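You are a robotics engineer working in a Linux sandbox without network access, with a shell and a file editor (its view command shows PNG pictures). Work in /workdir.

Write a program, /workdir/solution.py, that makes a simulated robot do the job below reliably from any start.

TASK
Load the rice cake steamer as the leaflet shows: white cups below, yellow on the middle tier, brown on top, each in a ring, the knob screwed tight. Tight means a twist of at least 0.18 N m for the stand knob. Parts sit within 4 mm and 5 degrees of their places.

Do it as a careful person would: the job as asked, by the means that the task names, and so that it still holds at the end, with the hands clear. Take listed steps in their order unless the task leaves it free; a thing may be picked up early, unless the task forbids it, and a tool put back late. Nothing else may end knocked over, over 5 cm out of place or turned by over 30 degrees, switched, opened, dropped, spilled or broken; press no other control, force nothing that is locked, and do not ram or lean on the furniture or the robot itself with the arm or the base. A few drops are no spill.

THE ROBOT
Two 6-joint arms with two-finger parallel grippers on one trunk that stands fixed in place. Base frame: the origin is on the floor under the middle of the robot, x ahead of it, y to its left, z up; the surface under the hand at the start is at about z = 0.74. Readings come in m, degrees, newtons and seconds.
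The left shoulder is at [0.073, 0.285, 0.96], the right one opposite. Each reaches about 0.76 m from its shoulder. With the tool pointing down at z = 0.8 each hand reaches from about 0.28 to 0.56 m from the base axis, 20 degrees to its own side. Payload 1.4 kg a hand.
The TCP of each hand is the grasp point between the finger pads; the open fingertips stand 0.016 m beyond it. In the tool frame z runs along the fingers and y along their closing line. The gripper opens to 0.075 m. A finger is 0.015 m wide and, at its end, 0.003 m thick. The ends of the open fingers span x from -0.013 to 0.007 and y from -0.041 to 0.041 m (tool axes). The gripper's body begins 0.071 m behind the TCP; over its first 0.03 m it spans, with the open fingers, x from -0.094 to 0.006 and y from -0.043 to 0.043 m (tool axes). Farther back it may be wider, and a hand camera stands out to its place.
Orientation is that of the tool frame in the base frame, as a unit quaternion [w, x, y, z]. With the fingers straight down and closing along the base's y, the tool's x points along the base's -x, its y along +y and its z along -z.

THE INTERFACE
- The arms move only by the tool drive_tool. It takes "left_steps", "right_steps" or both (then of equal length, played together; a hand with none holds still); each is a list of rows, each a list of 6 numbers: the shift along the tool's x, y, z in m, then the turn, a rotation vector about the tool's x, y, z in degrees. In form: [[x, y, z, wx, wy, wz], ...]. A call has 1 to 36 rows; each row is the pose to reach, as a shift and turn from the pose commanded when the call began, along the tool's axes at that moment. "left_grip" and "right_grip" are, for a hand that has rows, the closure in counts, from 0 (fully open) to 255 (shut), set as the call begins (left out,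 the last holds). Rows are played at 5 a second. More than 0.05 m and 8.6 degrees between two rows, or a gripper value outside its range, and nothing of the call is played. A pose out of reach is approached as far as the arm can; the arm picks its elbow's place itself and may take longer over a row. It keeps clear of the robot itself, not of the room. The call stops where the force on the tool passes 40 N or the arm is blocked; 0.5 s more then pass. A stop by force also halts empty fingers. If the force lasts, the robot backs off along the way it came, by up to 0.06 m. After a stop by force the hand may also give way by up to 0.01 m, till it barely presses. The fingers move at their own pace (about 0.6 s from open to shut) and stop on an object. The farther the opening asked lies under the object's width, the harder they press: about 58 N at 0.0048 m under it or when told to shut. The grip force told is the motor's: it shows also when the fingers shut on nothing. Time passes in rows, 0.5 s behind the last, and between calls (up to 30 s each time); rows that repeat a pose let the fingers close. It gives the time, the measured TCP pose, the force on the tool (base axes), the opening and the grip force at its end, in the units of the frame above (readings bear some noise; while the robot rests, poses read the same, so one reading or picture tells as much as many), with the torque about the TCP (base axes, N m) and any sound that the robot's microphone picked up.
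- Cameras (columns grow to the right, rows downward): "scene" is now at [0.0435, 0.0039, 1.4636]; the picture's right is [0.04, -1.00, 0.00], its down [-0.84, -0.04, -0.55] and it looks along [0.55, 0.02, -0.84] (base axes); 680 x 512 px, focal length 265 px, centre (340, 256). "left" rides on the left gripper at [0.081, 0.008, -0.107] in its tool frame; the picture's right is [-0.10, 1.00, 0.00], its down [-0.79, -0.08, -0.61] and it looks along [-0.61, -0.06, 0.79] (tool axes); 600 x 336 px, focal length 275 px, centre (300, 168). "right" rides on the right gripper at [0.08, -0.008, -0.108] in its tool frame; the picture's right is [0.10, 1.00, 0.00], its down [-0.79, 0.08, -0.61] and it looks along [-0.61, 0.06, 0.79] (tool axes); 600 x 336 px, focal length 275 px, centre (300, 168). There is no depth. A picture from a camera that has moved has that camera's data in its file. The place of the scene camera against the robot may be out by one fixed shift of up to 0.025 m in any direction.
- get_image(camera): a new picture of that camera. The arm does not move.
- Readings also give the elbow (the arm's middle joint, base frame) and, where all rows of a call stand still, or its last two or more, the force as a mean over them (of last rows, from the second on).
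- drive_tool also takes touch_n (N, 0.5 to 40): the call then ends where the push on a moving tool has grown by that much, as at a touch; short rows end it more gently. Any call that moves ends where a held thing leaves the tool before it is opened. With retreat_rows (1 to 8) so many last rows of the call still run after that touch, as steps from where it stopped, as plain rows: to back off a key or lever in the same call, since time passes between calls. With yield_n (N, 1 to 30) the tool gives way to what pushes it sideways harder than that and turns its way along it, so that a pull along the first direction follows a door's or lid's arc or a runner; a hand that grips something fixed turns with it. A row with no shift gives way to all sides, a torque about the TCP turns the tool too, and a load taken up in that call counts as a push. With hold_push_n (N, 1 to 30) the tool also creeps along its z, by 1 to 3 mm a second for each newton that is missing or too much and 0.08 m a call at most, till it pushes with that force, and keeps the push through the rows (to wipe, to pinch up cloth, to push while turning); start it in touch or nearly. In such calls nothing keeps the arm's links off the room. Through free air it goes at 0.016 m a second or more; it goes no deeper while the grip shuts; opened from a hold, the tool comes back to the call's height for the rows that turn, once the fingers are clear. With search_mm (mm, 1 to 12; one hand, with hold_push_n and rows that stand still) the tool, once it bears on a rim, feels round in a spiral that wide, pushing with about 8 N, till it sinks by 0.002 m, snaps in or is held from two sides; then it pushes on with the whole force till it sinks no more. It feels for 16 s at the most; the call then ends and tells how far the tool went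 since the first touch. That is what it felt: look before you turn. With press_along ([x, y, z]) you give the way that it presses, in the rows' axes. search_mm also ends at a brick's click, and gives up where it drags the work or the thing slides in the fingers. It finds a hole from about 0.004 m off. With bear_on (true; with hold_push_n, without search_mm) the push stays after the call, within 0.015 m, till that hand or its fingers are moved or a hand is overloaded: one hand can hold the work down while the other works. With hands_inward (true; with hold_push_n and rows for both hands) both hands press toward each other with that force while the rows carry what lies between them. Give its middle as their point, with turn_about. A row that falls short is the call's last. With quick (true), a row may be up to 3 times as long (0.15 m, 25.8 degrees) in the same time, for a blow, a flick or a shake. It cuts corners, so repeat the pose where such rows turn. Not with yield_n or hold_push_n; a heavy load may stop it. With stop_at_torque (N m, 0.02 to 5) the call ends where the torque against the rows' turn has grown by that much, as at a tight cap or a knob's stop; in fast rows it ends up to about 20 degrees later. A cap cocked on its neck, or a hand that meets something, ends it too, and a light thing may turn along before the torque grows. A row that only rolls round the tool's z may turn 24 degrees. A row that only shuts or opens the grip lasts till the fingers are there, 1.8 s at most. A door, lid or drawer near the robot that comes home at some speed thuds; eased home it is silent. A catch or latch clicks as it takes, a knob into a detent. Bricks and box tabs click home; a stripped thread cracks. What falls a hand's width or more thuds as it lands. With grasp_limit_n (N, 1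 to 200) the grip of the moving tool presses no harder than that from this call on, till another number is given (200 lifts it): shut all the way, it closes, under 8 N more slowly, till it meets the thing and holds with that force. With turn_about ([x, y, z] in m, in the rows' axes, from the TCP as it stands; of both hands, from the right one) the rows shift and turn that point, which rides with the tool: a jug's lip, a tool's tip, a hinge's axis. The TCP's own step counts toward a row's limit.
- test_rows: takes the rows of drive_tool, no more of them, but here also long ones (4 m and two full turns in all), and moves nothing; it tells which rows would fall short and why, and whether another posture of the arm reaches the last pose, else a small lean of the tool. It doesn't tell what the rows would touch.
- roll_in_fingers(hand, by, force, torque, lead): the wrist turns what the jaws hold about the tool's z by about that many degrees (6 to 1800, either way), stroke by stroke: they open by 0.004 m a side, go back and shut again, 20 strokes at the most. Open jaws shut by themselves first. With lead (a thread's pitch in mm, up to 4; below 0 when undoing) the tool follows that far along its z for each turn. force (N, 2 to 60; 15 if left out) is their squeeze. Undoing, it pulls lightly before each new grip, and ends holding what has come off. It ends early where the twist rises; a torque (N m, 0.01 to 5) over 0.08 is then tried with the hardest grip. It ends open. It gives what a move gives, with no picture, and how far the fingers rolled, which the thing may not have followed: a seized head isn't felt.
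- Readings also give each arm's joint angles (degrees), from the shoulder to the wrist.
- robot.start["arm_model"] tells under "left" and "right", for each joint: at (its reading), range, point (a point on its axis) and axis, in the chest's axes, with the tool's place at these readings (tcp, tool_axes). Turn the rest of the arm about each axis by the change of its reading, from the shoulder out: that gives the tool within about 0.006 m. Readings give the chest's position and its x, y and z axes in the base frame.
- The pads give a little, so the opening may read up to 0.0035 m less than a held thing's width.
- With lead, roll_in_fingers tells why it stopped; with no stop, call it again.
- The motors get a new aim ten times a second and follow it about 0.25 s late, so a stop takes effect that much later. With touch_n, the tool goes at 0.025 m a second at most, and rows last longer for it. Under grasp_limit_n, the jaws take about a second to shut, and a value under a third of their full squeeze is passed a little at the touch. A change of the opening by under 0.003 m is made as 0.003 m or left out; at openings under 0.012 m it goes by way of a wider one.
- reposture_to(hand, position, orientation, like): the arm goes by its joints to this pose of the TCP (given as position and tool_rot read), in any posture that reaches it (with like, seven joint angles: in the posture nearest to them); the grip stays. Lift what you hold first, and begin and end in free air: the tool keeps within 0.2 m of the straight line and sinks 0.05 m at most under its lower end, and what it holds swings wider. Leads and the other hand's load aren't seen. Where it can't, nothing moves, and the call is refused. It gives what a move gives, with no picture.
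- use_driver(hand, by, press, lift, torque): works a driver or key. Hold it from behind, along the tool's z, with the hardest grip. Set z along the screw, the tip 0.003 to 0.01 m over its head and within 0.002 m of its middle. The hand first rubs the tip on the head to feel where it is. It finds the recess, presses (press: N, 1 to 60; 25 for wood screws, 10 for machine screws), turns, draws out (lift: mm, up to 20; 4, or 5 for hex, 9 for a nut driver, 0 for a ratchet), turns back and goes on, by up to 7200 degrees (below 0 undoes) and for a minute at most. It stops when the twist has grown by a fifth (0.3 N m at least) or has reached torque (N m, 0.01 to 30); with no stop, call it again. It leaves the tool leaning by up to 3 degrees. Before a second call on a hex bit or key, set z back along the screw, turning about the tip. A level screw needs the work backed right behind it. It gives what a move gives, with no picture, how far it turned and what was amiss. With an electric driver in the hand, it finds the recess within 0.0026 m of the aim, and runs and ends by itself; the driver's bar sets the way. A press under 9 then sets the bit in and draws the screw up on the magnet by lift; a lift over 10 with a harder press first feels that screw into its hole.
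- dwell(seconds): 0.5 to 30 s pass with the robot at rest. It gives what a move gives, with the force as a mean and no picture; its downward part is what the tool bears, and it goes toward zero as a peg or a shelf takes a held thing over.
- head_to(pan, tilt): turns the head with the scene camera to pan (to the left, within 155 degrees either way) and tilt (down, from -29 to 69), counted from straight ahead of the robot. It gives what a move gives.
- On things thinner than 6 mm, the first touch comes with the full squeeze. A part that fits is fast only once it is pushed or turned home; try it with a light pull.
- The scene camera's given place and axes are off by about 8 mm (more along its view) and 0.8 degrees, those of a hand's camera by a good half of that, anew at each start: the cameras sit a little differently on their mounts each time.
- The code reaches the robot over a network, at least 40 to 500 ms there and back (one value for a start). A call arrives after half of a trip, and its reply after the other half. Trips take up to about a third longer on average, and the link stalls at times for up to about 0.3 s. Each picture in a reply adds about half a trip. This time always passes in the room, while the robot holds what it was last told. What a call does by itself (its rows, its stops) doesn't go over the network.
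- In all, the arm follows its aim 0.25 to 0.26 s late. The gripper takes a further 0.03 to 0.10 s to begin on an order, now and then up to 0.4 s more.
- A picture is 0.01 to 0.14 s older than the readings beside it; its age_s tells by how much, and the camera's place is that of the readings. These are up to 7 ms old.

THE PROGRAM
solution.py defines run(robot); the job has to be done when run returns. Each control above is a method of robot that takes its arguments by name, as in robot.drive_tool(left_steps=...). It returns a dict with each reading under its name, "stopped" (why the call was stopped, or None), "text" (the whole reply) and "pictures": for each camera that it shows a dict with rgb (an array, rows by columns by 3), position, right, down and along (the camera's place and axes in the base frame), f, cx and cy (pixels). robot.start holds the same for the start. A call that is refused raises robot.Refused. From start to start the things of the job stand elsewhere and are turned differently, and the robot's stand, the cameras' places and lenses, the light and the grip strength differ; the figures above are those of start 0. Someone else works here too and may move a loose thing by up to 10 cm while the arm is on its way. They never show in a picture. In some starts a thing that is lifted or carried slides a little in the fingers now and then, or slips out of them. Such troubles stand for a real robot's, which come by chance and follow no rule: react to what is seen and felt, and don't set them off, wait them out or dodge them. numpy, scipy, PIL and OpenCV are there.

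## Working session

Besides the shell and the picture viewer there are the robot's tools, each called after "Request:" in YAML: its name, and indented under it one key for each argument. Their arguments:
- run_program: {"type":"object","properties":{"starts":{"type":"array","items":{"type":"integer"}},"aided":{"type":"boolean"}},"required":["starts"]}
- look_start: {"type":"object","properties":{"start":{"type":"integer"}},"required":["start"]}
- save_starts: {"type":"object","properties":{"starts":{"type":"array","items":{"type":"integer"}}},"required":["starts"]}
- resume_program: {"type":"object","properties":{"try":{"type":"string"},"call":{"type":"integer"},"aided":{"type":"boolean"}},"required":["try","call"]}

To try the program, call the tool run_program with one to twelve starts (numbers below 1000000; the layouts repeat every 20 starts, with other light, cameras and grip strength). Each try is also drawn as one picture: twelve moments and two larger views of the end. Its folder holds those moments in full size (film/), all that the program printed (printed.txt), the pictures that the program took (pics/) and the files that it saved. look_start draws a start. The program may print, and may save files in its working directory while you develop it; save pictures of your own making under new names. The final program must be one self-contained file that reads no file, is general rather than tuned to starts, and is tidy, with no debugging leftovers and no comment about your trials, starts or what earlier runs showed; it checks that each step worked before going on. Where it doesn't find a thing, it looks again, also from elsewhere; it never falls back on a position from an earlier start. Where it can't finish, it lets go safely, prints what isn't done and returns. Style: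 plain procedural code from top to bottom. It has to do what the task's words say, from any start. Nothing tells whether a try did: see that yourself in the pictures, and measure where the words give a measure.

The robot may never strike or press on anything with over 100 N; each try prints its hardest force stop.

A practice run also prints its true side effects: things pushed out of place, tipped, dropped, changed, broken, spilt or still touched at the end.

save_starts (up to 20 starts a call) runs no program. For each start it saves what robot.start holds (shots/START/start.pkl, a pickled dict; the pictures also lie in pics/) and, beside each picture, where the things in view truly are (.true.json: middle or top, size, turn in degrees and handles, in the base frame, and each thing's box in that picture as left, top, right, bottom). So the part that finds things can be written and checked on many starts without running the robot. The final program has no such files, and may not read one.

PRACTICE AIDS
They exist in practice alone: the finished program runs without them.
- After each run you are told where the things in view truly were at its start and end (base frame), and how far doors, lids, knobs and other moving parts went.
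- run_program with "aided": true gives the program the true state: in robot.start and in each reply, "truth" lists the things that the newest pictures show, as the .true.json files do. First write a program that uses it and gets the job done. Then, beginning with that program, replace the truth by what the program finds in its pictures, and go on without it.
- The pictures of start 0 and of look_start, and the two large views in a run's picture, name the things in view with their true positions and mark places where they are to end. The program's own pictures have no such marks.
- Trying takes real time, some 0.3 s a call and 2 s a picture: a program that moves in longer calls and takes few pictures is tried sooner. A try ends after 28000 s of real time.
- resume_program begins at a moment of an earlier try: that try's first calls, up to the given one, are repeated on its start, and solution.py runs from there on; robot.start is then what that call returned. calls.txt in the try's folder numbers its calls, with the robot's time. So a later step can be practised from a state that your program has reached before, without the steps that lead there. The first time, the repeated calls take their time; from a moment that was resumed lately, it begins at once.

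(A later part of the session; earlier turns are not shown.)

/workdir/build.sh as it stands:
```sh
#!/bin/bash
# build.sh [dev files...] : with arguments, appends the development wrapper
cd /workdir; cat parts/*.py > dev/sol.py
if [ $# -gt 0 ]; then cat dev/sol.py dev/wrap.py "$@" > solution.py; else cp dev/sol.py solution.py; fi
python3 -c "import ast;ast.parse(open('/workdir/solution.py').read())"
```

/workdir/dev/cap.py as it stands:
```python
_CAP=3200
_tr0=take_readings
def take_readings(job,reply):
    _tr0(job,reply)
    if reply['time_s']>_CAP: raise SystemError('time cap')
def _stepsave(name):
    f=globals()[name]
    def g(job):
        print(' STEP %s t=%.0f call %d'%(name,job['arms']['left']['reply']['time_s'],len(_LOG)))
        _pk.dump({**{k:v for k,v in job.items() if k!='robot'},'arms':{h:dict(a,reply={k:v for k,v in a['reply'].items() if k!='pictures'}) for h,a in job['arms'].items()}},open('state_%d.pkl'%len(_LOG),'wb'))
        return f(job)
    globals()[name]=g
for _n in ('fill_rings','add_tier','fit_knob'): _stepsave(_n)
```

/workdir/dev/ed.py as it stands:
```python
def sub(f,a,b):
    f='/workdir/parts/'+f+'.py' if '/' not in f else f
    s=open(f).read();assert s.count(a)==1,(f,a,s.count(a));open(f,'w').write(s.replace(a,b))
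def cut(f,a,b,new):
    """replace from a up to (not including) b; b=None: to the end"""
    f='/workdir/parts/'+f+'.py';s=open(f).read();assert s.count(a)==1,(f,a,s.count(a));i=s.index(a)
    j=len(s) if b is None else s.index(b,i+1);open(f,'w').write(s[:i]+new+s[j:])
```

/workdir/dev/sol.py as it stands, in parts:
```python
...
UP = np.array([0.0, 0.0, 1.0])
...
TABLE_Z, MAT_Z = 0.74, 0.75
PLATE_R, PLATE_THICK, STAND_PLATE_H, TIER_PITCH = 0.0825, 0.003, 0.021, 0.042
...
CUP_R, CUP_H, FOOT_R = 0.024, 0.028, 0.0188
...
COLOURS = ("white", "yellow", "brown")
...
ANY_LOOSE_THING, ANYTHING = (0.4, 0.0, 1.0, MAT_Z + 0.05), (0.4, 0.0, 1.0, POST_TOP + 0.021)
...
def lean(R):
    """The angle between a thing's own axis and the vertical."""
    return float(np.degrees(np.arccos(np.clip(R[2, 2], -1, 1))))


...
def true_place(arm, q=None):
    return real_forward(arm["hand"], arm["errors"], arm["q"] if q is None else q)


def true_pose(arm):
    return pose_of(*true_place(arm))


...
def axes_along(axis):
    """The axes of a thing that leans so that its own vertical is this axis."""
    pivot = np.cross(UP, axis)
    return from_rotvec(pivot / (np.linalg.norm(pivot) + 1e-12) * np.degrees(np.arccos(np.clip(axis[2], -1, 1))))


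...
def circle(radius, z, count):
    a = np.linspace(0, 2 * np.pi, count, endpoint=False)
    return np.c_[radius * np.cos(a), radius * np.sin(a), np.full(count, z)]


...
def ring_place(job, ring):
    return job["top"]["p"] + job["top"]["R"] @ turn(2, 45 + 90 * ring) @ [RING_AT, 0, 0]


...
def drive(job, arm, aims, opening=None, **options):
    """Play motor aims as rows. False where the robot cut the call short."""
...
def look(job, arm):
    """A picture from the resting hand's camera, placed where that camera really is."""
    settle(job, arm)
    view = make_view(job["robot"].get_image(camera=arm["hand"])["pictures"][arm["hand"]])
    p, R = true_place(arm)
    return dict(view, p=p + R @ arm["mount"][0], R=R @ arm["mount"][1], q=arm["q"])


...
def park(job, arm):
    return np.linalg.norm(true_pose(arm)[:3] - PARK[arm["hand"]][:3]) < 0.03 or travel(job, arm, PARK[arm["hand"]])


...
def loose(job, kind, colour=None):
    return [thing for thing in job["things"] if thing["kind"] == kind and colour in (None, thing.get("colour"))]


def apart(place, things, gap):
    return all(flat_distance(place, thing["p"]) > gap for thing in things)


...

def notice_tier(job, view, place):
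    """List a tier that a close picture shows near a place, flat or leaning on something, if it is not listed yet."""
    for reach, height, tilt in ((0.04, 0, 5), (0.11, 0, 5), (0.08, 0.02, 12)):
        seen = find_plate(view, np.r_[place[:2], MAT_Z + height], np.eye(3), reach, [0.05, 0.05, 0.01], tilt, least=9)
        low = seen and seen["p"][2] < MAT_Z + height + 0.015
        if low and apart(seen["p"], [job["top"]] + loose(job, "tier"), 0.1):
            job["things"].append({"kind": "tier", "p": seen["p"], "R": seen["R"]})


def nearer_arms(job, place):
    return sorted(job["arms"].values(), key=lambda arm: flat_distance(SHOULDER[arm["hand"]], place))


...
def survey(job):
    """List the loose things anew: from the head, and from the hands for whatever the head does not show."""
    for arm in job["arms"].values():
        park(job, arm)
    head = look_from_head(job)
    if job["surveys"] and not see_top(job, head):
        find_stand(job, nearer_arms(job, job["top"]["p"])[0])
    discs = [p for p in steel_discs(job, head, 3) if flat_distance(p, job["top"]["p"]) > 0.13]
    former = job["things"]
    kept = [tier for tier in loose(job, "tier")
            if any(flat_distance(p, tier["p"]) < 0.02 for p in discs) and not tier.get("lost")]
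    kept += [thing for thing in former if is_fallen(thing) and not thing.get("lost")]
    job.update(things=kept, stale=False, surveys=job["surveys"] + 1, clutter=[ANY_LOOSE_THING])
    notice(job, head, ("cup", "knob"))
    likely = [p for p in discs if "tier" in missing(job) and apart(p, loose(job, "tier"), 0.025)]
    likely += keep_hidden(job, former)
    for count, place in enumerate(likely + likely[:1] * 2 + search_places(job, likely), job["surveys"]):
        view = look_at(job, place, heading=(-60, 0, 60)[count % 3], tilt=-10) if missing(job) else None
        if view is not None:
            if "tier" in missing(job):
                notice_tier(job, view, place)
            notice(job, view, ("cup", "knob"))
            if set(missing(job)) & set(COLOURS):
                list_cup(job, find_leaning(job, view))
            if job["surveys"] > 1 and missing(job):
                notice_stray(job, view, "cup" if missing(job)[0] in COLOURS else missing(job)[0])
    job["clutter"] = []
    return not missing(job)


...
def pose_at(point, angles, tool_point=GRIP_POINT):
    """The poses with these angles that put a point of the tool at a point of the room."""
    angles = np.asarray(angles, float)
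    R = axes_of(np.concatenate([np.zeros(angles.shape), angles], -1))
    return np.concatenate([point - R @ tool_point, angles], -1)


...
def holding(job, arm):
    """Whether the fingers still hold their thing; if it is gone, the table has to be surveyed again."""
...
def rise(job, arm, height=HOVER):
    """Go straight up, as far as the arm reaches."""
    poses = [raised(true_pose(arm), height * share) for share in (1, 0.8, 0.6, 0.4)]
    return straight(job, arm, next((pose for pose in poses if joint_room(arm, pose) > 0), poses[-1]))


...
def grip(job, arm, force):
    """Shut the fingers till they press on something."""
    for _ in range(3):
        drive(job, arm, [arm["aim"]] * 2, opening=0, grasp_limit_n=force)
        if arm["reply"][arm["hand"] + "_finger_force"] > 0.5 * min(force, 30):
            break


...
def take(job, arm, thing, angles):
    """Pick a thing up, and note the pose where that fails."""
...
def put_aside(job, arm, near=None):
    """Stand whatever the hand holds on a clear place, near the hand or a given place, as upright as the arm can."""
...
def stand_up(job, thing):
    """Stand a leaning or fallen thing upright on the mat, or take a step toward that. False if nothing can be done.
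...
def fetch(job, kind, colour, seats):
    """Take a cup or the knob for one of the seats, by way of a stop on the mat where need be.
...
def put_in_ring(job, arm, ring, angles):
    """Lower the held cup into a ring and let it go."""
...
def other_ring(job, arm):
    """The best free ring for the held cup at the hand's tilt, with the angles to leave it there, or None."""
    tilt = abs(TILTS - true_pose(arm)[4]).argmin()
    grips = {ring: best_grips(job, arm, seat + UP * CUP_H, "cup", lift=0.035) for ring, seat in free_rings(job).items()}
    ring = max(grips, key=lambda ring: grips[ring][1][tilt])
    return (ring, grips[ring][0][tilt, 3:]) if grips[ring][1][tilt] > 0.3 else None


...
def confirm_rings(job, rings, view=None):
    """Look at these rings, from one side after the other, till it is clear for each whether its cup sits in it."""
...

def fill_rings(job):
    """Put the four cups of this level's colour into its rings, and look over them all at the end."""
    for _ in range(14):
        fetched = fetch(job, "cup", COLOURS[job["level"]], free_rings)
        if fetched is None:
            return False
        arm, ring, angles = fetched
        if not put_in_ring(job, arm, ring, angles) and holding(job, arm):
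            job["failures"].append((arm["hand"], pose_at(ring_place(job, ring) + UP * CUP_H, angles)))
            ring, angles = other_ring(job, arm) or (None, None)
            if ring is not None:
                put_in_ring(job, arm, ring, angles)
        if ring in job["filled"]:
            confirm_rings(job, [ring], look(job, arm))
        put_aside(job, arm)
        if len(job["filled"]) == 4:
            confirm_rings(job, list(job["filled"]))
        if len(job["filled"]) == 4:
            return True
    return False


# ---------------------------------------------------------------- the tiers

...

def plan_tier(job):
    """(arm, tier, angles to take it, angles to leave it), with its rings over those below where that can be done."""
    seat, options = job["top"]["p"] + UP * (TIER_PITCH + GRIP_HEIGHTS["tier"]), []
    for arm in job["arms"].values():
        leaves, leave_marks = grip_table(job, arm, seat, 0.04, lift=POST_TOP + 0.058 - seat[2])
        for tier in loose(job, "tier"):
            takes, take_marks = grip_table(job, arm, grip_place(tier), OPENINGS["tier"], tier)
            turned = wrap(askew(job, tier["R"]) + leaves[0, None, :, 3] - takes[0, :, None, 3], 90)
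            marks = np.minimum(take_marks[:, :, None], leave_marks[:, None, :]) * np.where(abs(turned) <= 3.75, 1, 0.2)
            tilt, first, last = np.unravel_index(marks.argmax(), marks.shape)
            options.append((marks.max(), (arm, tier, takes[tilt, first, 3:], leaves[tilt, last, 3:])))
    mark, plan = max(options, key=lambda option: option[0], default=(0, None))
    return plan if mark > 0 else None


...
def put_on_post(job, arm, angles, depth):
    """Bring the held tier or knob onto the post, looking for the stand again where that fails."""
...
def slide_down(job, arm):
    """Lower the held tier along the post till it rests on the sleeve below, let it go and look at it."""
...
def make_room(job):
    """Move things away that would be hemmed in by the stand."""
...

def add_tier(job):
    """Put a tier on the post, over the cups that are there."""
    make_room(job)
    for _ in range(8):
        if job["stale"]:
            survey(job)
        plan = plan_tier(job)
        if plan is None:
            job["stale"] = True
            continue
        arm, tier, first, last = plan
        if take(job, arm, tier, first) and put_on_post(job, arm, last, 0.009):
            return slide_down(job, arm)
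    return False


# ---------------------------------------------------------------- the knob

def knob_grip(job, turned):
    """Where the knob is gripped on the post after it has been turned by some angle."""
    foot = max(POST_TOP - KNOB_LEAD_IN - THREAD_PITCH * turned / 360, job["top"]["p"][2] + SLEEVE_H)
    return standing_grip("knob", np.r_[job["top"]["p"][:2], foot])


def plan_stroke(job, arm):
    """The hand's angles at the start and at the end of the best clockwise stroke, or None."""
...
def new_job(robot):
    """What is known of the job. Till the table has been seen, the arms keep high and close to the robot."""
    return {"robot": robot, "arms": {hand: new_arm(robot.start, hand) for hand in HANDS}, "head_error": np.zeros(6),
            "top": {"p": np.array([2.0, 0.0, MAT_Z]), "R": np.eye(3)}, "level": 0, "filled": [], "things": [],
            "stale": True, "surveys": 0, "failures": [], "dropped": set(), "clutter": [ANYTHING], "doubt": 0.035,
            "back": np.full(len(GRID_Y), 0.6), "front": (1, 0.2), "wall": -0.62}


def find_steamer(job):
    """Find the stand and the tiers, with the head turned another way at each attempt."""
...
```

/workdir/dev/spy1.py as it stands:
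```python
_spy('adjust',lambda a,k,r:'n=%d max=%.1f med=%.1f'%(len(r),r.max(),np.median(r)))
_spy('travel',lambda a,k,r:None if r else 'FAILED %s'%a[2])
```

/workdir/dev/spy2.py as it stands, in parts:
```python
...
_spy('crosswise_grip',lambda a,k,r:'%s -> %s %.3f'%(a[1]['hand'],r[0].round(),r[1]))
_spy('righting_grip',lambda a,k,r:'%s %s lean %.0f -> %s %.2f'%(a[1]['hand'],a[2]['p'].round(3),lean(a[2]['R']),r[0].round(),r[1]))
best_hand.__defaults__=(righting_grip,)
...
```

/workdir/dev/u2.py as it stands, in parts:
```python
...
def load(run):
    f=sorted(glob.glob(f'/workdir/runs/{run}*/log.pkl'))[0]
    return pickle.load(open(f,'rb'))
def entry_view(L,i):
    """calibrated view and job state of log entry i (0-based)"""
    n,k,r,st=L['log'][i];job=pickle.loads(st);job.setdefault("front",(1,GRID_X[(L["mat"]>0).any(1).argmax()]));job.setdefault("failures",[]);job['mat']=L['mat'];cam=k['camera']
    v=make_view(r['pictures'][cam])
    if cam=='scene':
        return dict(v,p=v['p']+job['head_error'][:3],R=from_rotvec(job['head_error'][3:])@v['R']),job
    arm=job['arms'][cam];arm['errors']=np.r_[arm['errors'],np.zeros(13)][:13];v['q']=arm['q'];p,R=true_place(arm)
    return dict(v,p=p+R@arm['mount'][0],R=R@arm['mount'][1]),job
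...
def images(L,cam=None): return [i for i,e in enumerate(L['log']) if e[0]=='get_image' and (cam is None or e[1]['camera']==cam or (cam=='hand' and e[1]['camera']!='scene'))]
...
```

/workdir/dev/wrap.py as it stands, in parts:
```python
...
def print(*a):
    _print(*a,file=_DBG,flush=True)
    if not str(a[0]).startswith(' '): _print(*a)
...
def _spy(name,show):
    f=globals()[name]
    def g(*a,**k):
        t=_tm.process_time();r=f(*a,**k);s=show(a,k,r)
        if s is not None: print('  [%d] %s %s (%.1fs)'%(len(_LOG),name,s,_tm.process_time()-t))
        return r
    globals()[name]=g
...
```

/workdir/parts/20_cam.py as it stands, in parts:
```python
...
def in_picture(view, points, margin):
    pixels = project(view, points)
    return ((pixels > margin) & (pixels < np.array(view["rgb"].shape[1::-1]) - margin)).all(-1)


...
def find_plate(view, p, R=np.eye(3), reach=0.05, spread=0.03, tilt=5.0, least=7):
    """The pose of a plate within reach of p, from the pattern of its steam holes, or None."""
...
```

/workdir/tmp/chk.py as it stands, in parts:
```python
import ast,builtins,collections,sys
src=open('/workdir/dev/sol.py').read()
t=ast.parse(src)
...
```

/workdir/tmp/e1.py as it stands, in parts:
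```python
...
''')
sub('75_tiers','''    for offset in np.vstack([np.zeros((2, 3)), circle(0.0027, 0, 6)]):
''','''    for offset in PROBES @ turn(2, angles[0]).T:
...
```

View /workdir/runs/044_start155/film.png

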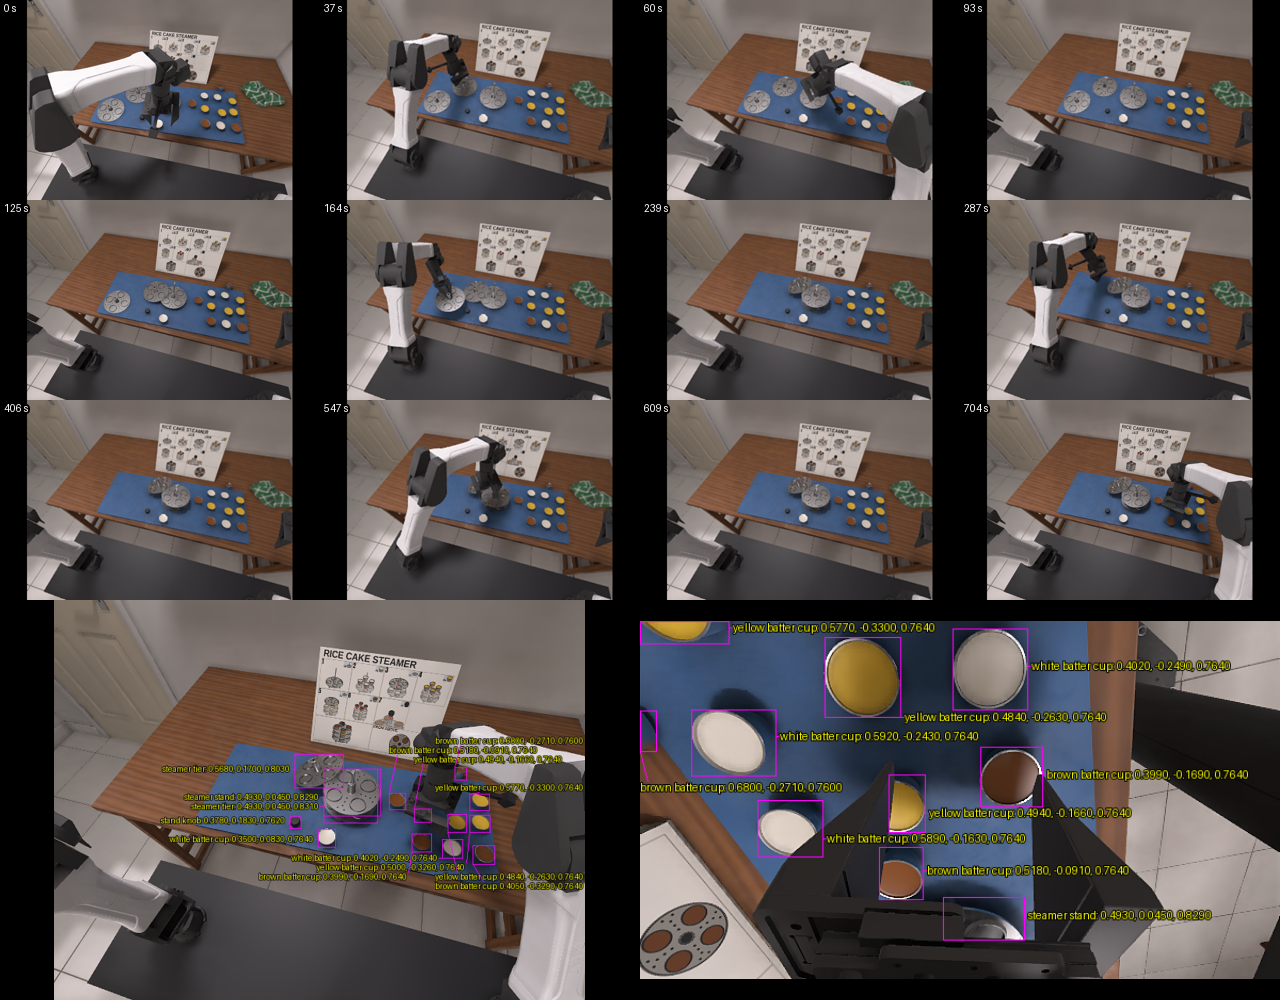

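```bash
cd /workdir; sed -n '/^def find_plate/,/^def few_holes/p' parts/20_cam.py; cd dev; cat > t89.py <<'EOF'
from u2 import *
import time
for run,c0 in (('044_start152',214),('044_start155',116),('044_start156',157),('044_start157',148)):
    L=load(run)
    for i in [i for i in images(L,'hand') if i>c0][:5]:
        v,job=entry_view(L,i)
        T=[t for j in range(i,i-8,-1) for t in L['log'][j][2].get('truth',[]) if 'tier' in t['name'] and t['tilt']>15]
        if not T: continue
        c=np.array(T[0]['centre']);place=c+[0.02,-0.015,0];t0=time.time();out=[]
        for axis in circle(0.42,0.907,6):
            s=find_plate(v,np.r_[place[:2],MAT_Z+0.038],axes_along(axis),0.08,[0.05,0.05,0.01],12,least=9)
            out.append(s and '%d:%s/%.0f'%(s['holes'],((s['p']+0.018*s['R'][:,2]-c)*1000).round(),lean(s['R'])))
        print(run,i+1,in_picture(v,c,0),'%.2f'%np.linalg.norm(v['p']-c),out,'%.1fs'%(time.time()-t0))
EOF
python3 t89.py; python3 t69.py 044_start155 121 125 128 131 135 139
```

```text
def find_plate(view, p, R=np.eye(3), reach=0.05, spread=0.03, tilt=5.0, least=7):
    """The pose of a plate within reach of p, from the pattern of its steam holes, or None."""
    belief = {"p": p, "R": R, "spread": spread, "tilt": tilt}
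    places, spots = dark_spots(view, p, R, 0.08 + reach)
    if len(places) < least:
        return None
    at, holes = places @ [1, 1j], HOLES[:, :2] @ [1, 1j]
    guesses = []
    for h, k in ((0, 1), (1, 2), (0, 2), (2, 3), (2, 4), (3, 4), (0, 5)):
        scale = (at[None] - at[:, None]) / (holes[k] - holes[h])
        middle = at[:, None] - scale * holes[h]
        for a, b in np.argwhere((abs(abs(scale) - 1) < 0.06 + tilt / 20) & (abs(middle) < reach)):
            miss = abs(middle[a, b] + scale[a, b] * holes[:, None] - at[None]).min(1)
            guesses.append((-np.exp(-miss / 0.003).sum(), {h: a, k: b}, middle[a, b], np.angle(scale[a, b], deg=True)))
    best = ({},)
    for _, pairs, middle, yaw in sorted(guesses, key=lambda guess: guess[0])[:12]:
        match = grow_match(view, spots, pairs, p + R[:, :2] @ [middle.real, middle.imag], R @ turn(2, yaw), belief)
        best = max(best, match, key=lambda m: len(m[0]))
        if len(best[0]) >= 10:
            break
    if len(best[0]) < min(least, 5):
        return None
    places, spots = dark_spots(view, best[1], best[2], 0.082)
    gaps = np.linalg.norm(HOLES[:, None, :2] - places[None], axis=2)
    pairs = {h: int(gaps[h].argmin()) for h in range(len(HOLES)) if len(places) and gaps[h].min() < 0.001}
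    if len(pairs) < 3:
        return None
    pairs, p, found, cov = grow_match(view, spots, pairs, best[1], best[2], belief)
    if len(pairs) < least:
        return None
    quarter = 90 * np.round(bearing((R.T @ found)[:, 0]) / 90)
    return {"p": p, "R": found @ turn(2, -quarter), "cov": cov, "holes": len(pairs)}


def few_holes(view, plate):
044_start152 220 True 0.17 ['14:[ 2.  0. -0.]/27', '14:[ 2.  0. -0.]/27', '14:[ 2.  0. -0.]/27', '14:[ 2.  0. -0.]/27', '14:[ 2.  0. -0.]/27', None] 0.4s
044_start152 225 True 0.17 ['16:[ 1.  0. -2.]/27', '16:[ 1.  0. -2.]/27', '16:[ 1.  0. -2.]/27', None, None, '16:[ 1.  0. -2.]/27'] 0.4s
044_start152 229 True 0.19 ['18:[ 3.  0. -0.]/27', '18:[ 3.  0. -0.]/27', '18:[ 3.  0. -0.]/27', '18:[ 3.  0. -0.]/27', '18:[ 3.  0. -0.]/27', '18:[ 3.  0. -0.]/27'] 0.4s
044_start152 232 True 0.17 ['14:[ 2.  2. -1.]/27', '14:[ 2.  2. -1.]/27', '14:[ 2.  2. -1.]/27', '14:[ 2.  2. -1.]/27', '14:[ 2.  2. -1.]/27', None] 0.4s
044_start152 235 True 0.15 ['14:[ 2.  1. -0.]/27', '14:[ 2.  1. -0.]/27', '14:[ 2.  1. -0.]/27', '14:[ 2.  1. -0.]/27', None, '14:[ 2.  1. -0.]/27'] 0.4s
044_start155 124 True 0.19 ['19:[-2.  2. -0.]/25', '19:[-2.  2. -0.]/25', '19:[-2.  2. -0.]/25', '19:[-2.  2. -0.]/25', None, '19:[-2.  2. -0.]/25'] 0.3s
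044_start155 127 True 0.23 ['14:[-1.  3. -1.]/25', '14:[-1.  3. -1.]/25', '14:[-1.  3. -1.]/25', None, None, None] 0.4s
044_start155 130 True 0.21 ['19:[-1.  4.  0.]/25', '19:[-1.  4.  0.]/25', '19:[-1.  4.  0.]/25', None, None, None] 0.4s
044_start155 133 True 0.19 ['19:[-1.  3. -0.]/25', '19:[-1.  3. -0.]/25', '19:[-1.  3. -0.]/25', '19:[-1.  3. -0.]/25', None, '19:[-1.  3. -0.]/25'] 0.4s
044_start155 136 True 0.17 ['13:[-1.  4. -1.]/25', '13:[-1.  4. -1.]/25', '13:[-1.  4. -1.]/25', '13:[-1.  4. -1.]/25', None, None] 0.4s
044_start156 165 True 0.19 ['19:[ 2. -0. -1.]/25', '19:[ 2. -0. -1.]/25', '19:[ 2. -0. -1.]/25', '19:[ 2. -0. -1.]/25', None, '19:[ 2. -0. -1.]/25'] 0.4s
044_start156 168 True 0.31 ['15:[ 1. -0. -0.]/25', '15:[ 1. -0. -0.]/25', '15:[ 1. -0. -0.]/25', '15:[ 1. -0. -0.]/25', None, '15:[ 1. -0. -0.]/25'] 0.5s
044_start156 171 True 0.25 ['17:[ 3.  1. -1.]/25', '16:[ 3.  1. -1.]/25', '17:[ 2.  1. -1.]/25', None, '17:[ 3.  1. -1.]/25', None] 0.5s
044_start156 175 True 0.19 ['19:[ 3.  0. -1.]/25', '19:[ 3.  0. -1.]/25', '19:[ 3.  0. -1.]/25', '19:[ 3.  0. -1.]/25', None, '19:[ 3.  0. -1.]/25'] 0.4s
044_start156 178 True 0.18 ['13:[ 2.  0. -0.]/25', '13:[ 2.  0. -0.]/25', '13:[ 2.  0. -0.]/25', None, None, '13:[ 2.  0. -0.]/25'] 0.4s
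044_start157 155 True 0.20 ['17:[ 1.  1. -0.]/28', '17:[ 1.  1. -0.]/28', '17:[ 1.  1. -0.]/28', '17:[ 1.  1. -0.]/28', '17:[ 1.  1. -0.]/28', None] 0.4s
044_start157 158 True 0.22 ['16:[ 1.  2. -1.]/28', '16:[ 1.  2. -1.]/28', '16:[ 1.  2. -1.]/28', None, None, '16:[ 1.  2. -1.]/28'] 0.4s
044_start157 161 True 0.21 ['20:[ 1.  2. -1.]/28', '20:[ 1.  2. -1.]/28', '20:[ 1.  2. -1.]/28', '20:[ 1.  2. -1.]/28', None, None] 0.4s
044_start157 165 True 0.20 ['17:[ 1.  2. -0.]/28', '17:[ 1.  2. -0.]/28', '17:[ 1.  2. -0.]/28', '17:[ 1.  2. -0.]/28', None, None] 0.4s
044_start157 168 True 0.16 ['13:[ 1.  2. -1.]/28', '13:[ 1.  2. -1.]/28', '13:[ 1.  2. -1.]/28', None, None, None] 0.4s
```

View /workdir/tmp/a.png

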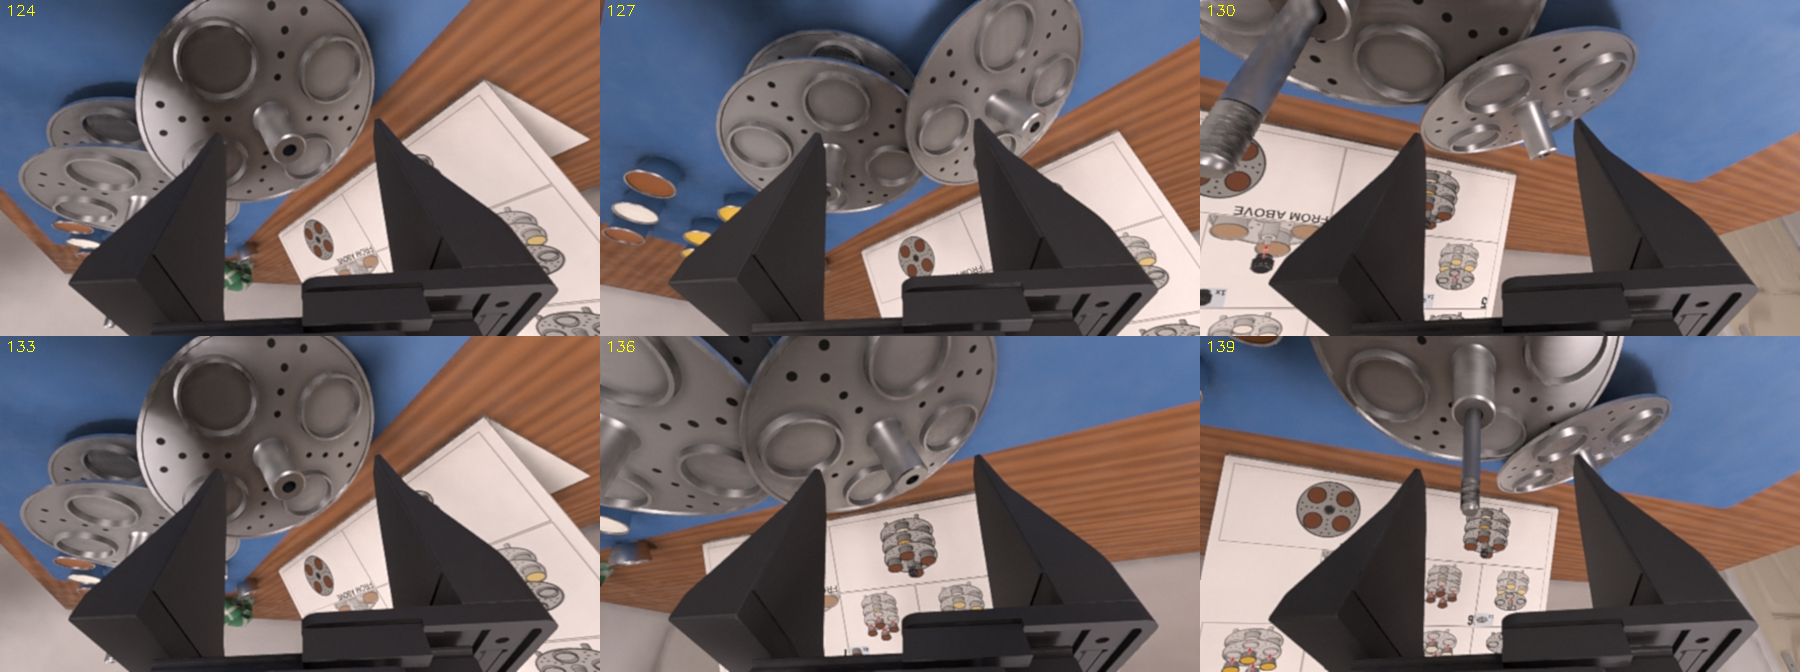

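```bash
cd /workdir; cat > tmp/p.py <<'EOF'
import sys
sys.path.insert(0,'/workdir/dev')
from ed import *
cut('55_find','def notice_tier','def nearer_arms','''def notice_tier(job, view, place):
    """List the tiers that a close picture shows near a place, flat or leaning on something, if not listed yet."""
    guesses = [(0.04, 0, UP, 5), (0.11, 0, UP, 5)] + [(0.08, 0.035, axis, 12) for axis in circle(0.4, 0.917, 4)]
    for reach, height, axis, tilt in guesses:
        p = np.r_[place[:2], MAT_Z + height]
        seen = find_plate(view, p, axes_along(axis), reach, [0.05, 0.05, 0.01], tilt, least=9)
        low = seen and seen["p"][2] < p[2] + 0.015 + height / 2
        if low and apart(seen["p"], [job["top"]], PLATE_R) and apart(seen["p"], loose(job, "tier"), 0.03):
            job["things"].append({"kind": "tier", "p": seen["p"], "R": seen["R"]})


''')
sub('55_find','''    job.update(things=kept, stale=False, surveys=job["surveys"] + 1, clutter=[ANY_LOOSE_THING])
''','''    propped = [(*tier["p"][:2], 0.13, MAT_Z + 0.1) for tier in loose(job, "tier") if tier.get("lost")]
    job.update(things=kept, stale=False, surveys=job["surveys"] + 1, clutter=[ANY_LOOSE_THING] + propped)
''')
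cut('70_cups','def fill_rings',None,'''def fill_rings(job):
    """Put the four cups of this level's colour into its rings, and look over them all at the end."""
    for _ in range(15):
        if len(job["filled"]) == 4:
            confirm_rings(job, list(job["filled"]))
        if len(job["filled"]) == 4:
            return True
        fetched = fetch(job, "cup", COLOURS[job["level"]], free_rings)
        if fetched is None:
            break
        arm, ring, angles = fetched
        if not put_in_ring(job, arm, ring, angles) and holding(job, arm):
            job["failures"].append((arm["hand"], pose_at(ring_place(job, ring) + UP * CUP_H, angles)))
            ring, angles = other_ring(job, arm) or (None, None)
            if ring is not None:
                put_in_ring(job, arm, ring, angles)
        if ring in job["filled"]:
            confirm_rings(job, [ring], look(job, arm))
        put_aside(job, arm)
    return False


''')
cut('75_tiers','def add_tier',None,'''def add_tier(job):
    """Put a tier on the post, over the cups that are there.

    A tier that leans on something is first laid flat, and after a drop the cups are looked over again.
    """
    make_room(job)
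    for _ in range(10):
        if job["stale"]:
            survey(job)
        if any(stand_up(job, tier) for tier in uncovered_tiers(job) if lean(tier["R"]) > 6):
            job["stale"] = True
            continue
        if "tier" in job["dropped"] and not fill_rings(job):
            break
        job["dropped"].discard("tier")
        plan = plan_tier(job)
        if plan is not None:
            arm, tier, first, last = plan
            if take(job, arm, tier, first) and put_on_post(job, arm, last, 0.009):
                return slide_down(job, arm)
        job["stale"] = True
    return False


''')
sub('75_tiers','''def plan_tier(job):''','''def uncovered_tiers(job):
    """The loose tiers on which no other lies."""
    tiers = loose(job, "tier")
    return [tier for tier in tiers
            if apart(tier["p"], [other for other in tiers if other["p"][2] > tier["p"][2]], 2 * PLATE_R - 0.01)]


def plan_tier(job):''')
sub('75_tiers','''        for tier in loose(job, "tier"):
            takes''','''        for tier in uncovered_tiers(job):
            takes''')
EOF
python3 tmp/p.py
cat > dev/e19.py <<'EOF'
_CAP=1500
_DROP=[]
_fo=follow
def _tt(arm): return [(t['name'][:9],t['centre'],t['tilt']) for t in arm['reply'].get('truth',[]) if 'tier' in t['name'] or t.get('tilt',0)>5]
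def follow(job,arm,path,opening=None,**o):
    if _DROP and arm['held'] is not None and arm['held']['kind']=='tier':
        P=true_place(arm,np.asarray(path))[0]
        d=np.hypot(*(P-job['top']['p']).T[:2])
        if d[0]>0.17 and d[-1]<0.03:
            k=int(np.argmax(d<_DROP.pop()))
            _fo(job,arm,path[:k+1]);drive(job,arm,[arm['aim']]*3,opening=0.035);rise(job,arm,0.01);grip(job,arm,30)
            print('drop',len(_LOG),true_pose(arm).round(3),_tt(arm));arm['aim_known']=False
            return False
    return _fo(job,arm,path,opening,**o)
def _fine(job):
    for arm in job['arms'].values(): put_aside(job,arm);park(job,arm)
def dev_main(robot):
    job=new_job(robot)
    print('cal',find_steamer(job));survey(job)
    rng=np.random.default_rng(int(abs(job['top']['p'][0])*1e6))
    global cups_left,fill_rings
    if job['top']['p'][0]<0.48 and job['top']['p'][1]<0.2:
        print('filled',fill_rings(job))
        _DROP[:]=[rng.uniform(0.12,0.16)]
        print('tier',add_tier(job),len(_LOG))
    else:
        cups_left=lambda job,colour:4
        fill_rings=lambda job:True
        for n in range(2):
            _DROP[:]=[rng.uniform(0.12,0.16)]*n
            ok=add_tier(job);print('tier',n,ok,len(_LOG))
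            if not ok: break
    _fine(job)
EOF
python3 - <<'EOF'
s=open('/workdir/dev/spy2.py').read()
s=s.replace("""_spy('righting_grip',lambda a,k,r:'%s""","""_spy('righting_grip',lambda a,k,r:None if lean(a[2]['R'])<5 else '%s""")
s+="_spy('hemmed_in',lambda a,k,r:r and '%s %s %s'%(r[0]['hand'],r[1]['p'].round(3),r[2].round()))\n"
open('/workdir/dev/spy2.py','w').write(s)
EOF
./build.sh dev/spy1.py dev/spy2.py dev/cap.py dev/e19.py; python3 tmp/chk.py
```

```text
unused run
reset_aim unused local None
lines 2277 max 120
```

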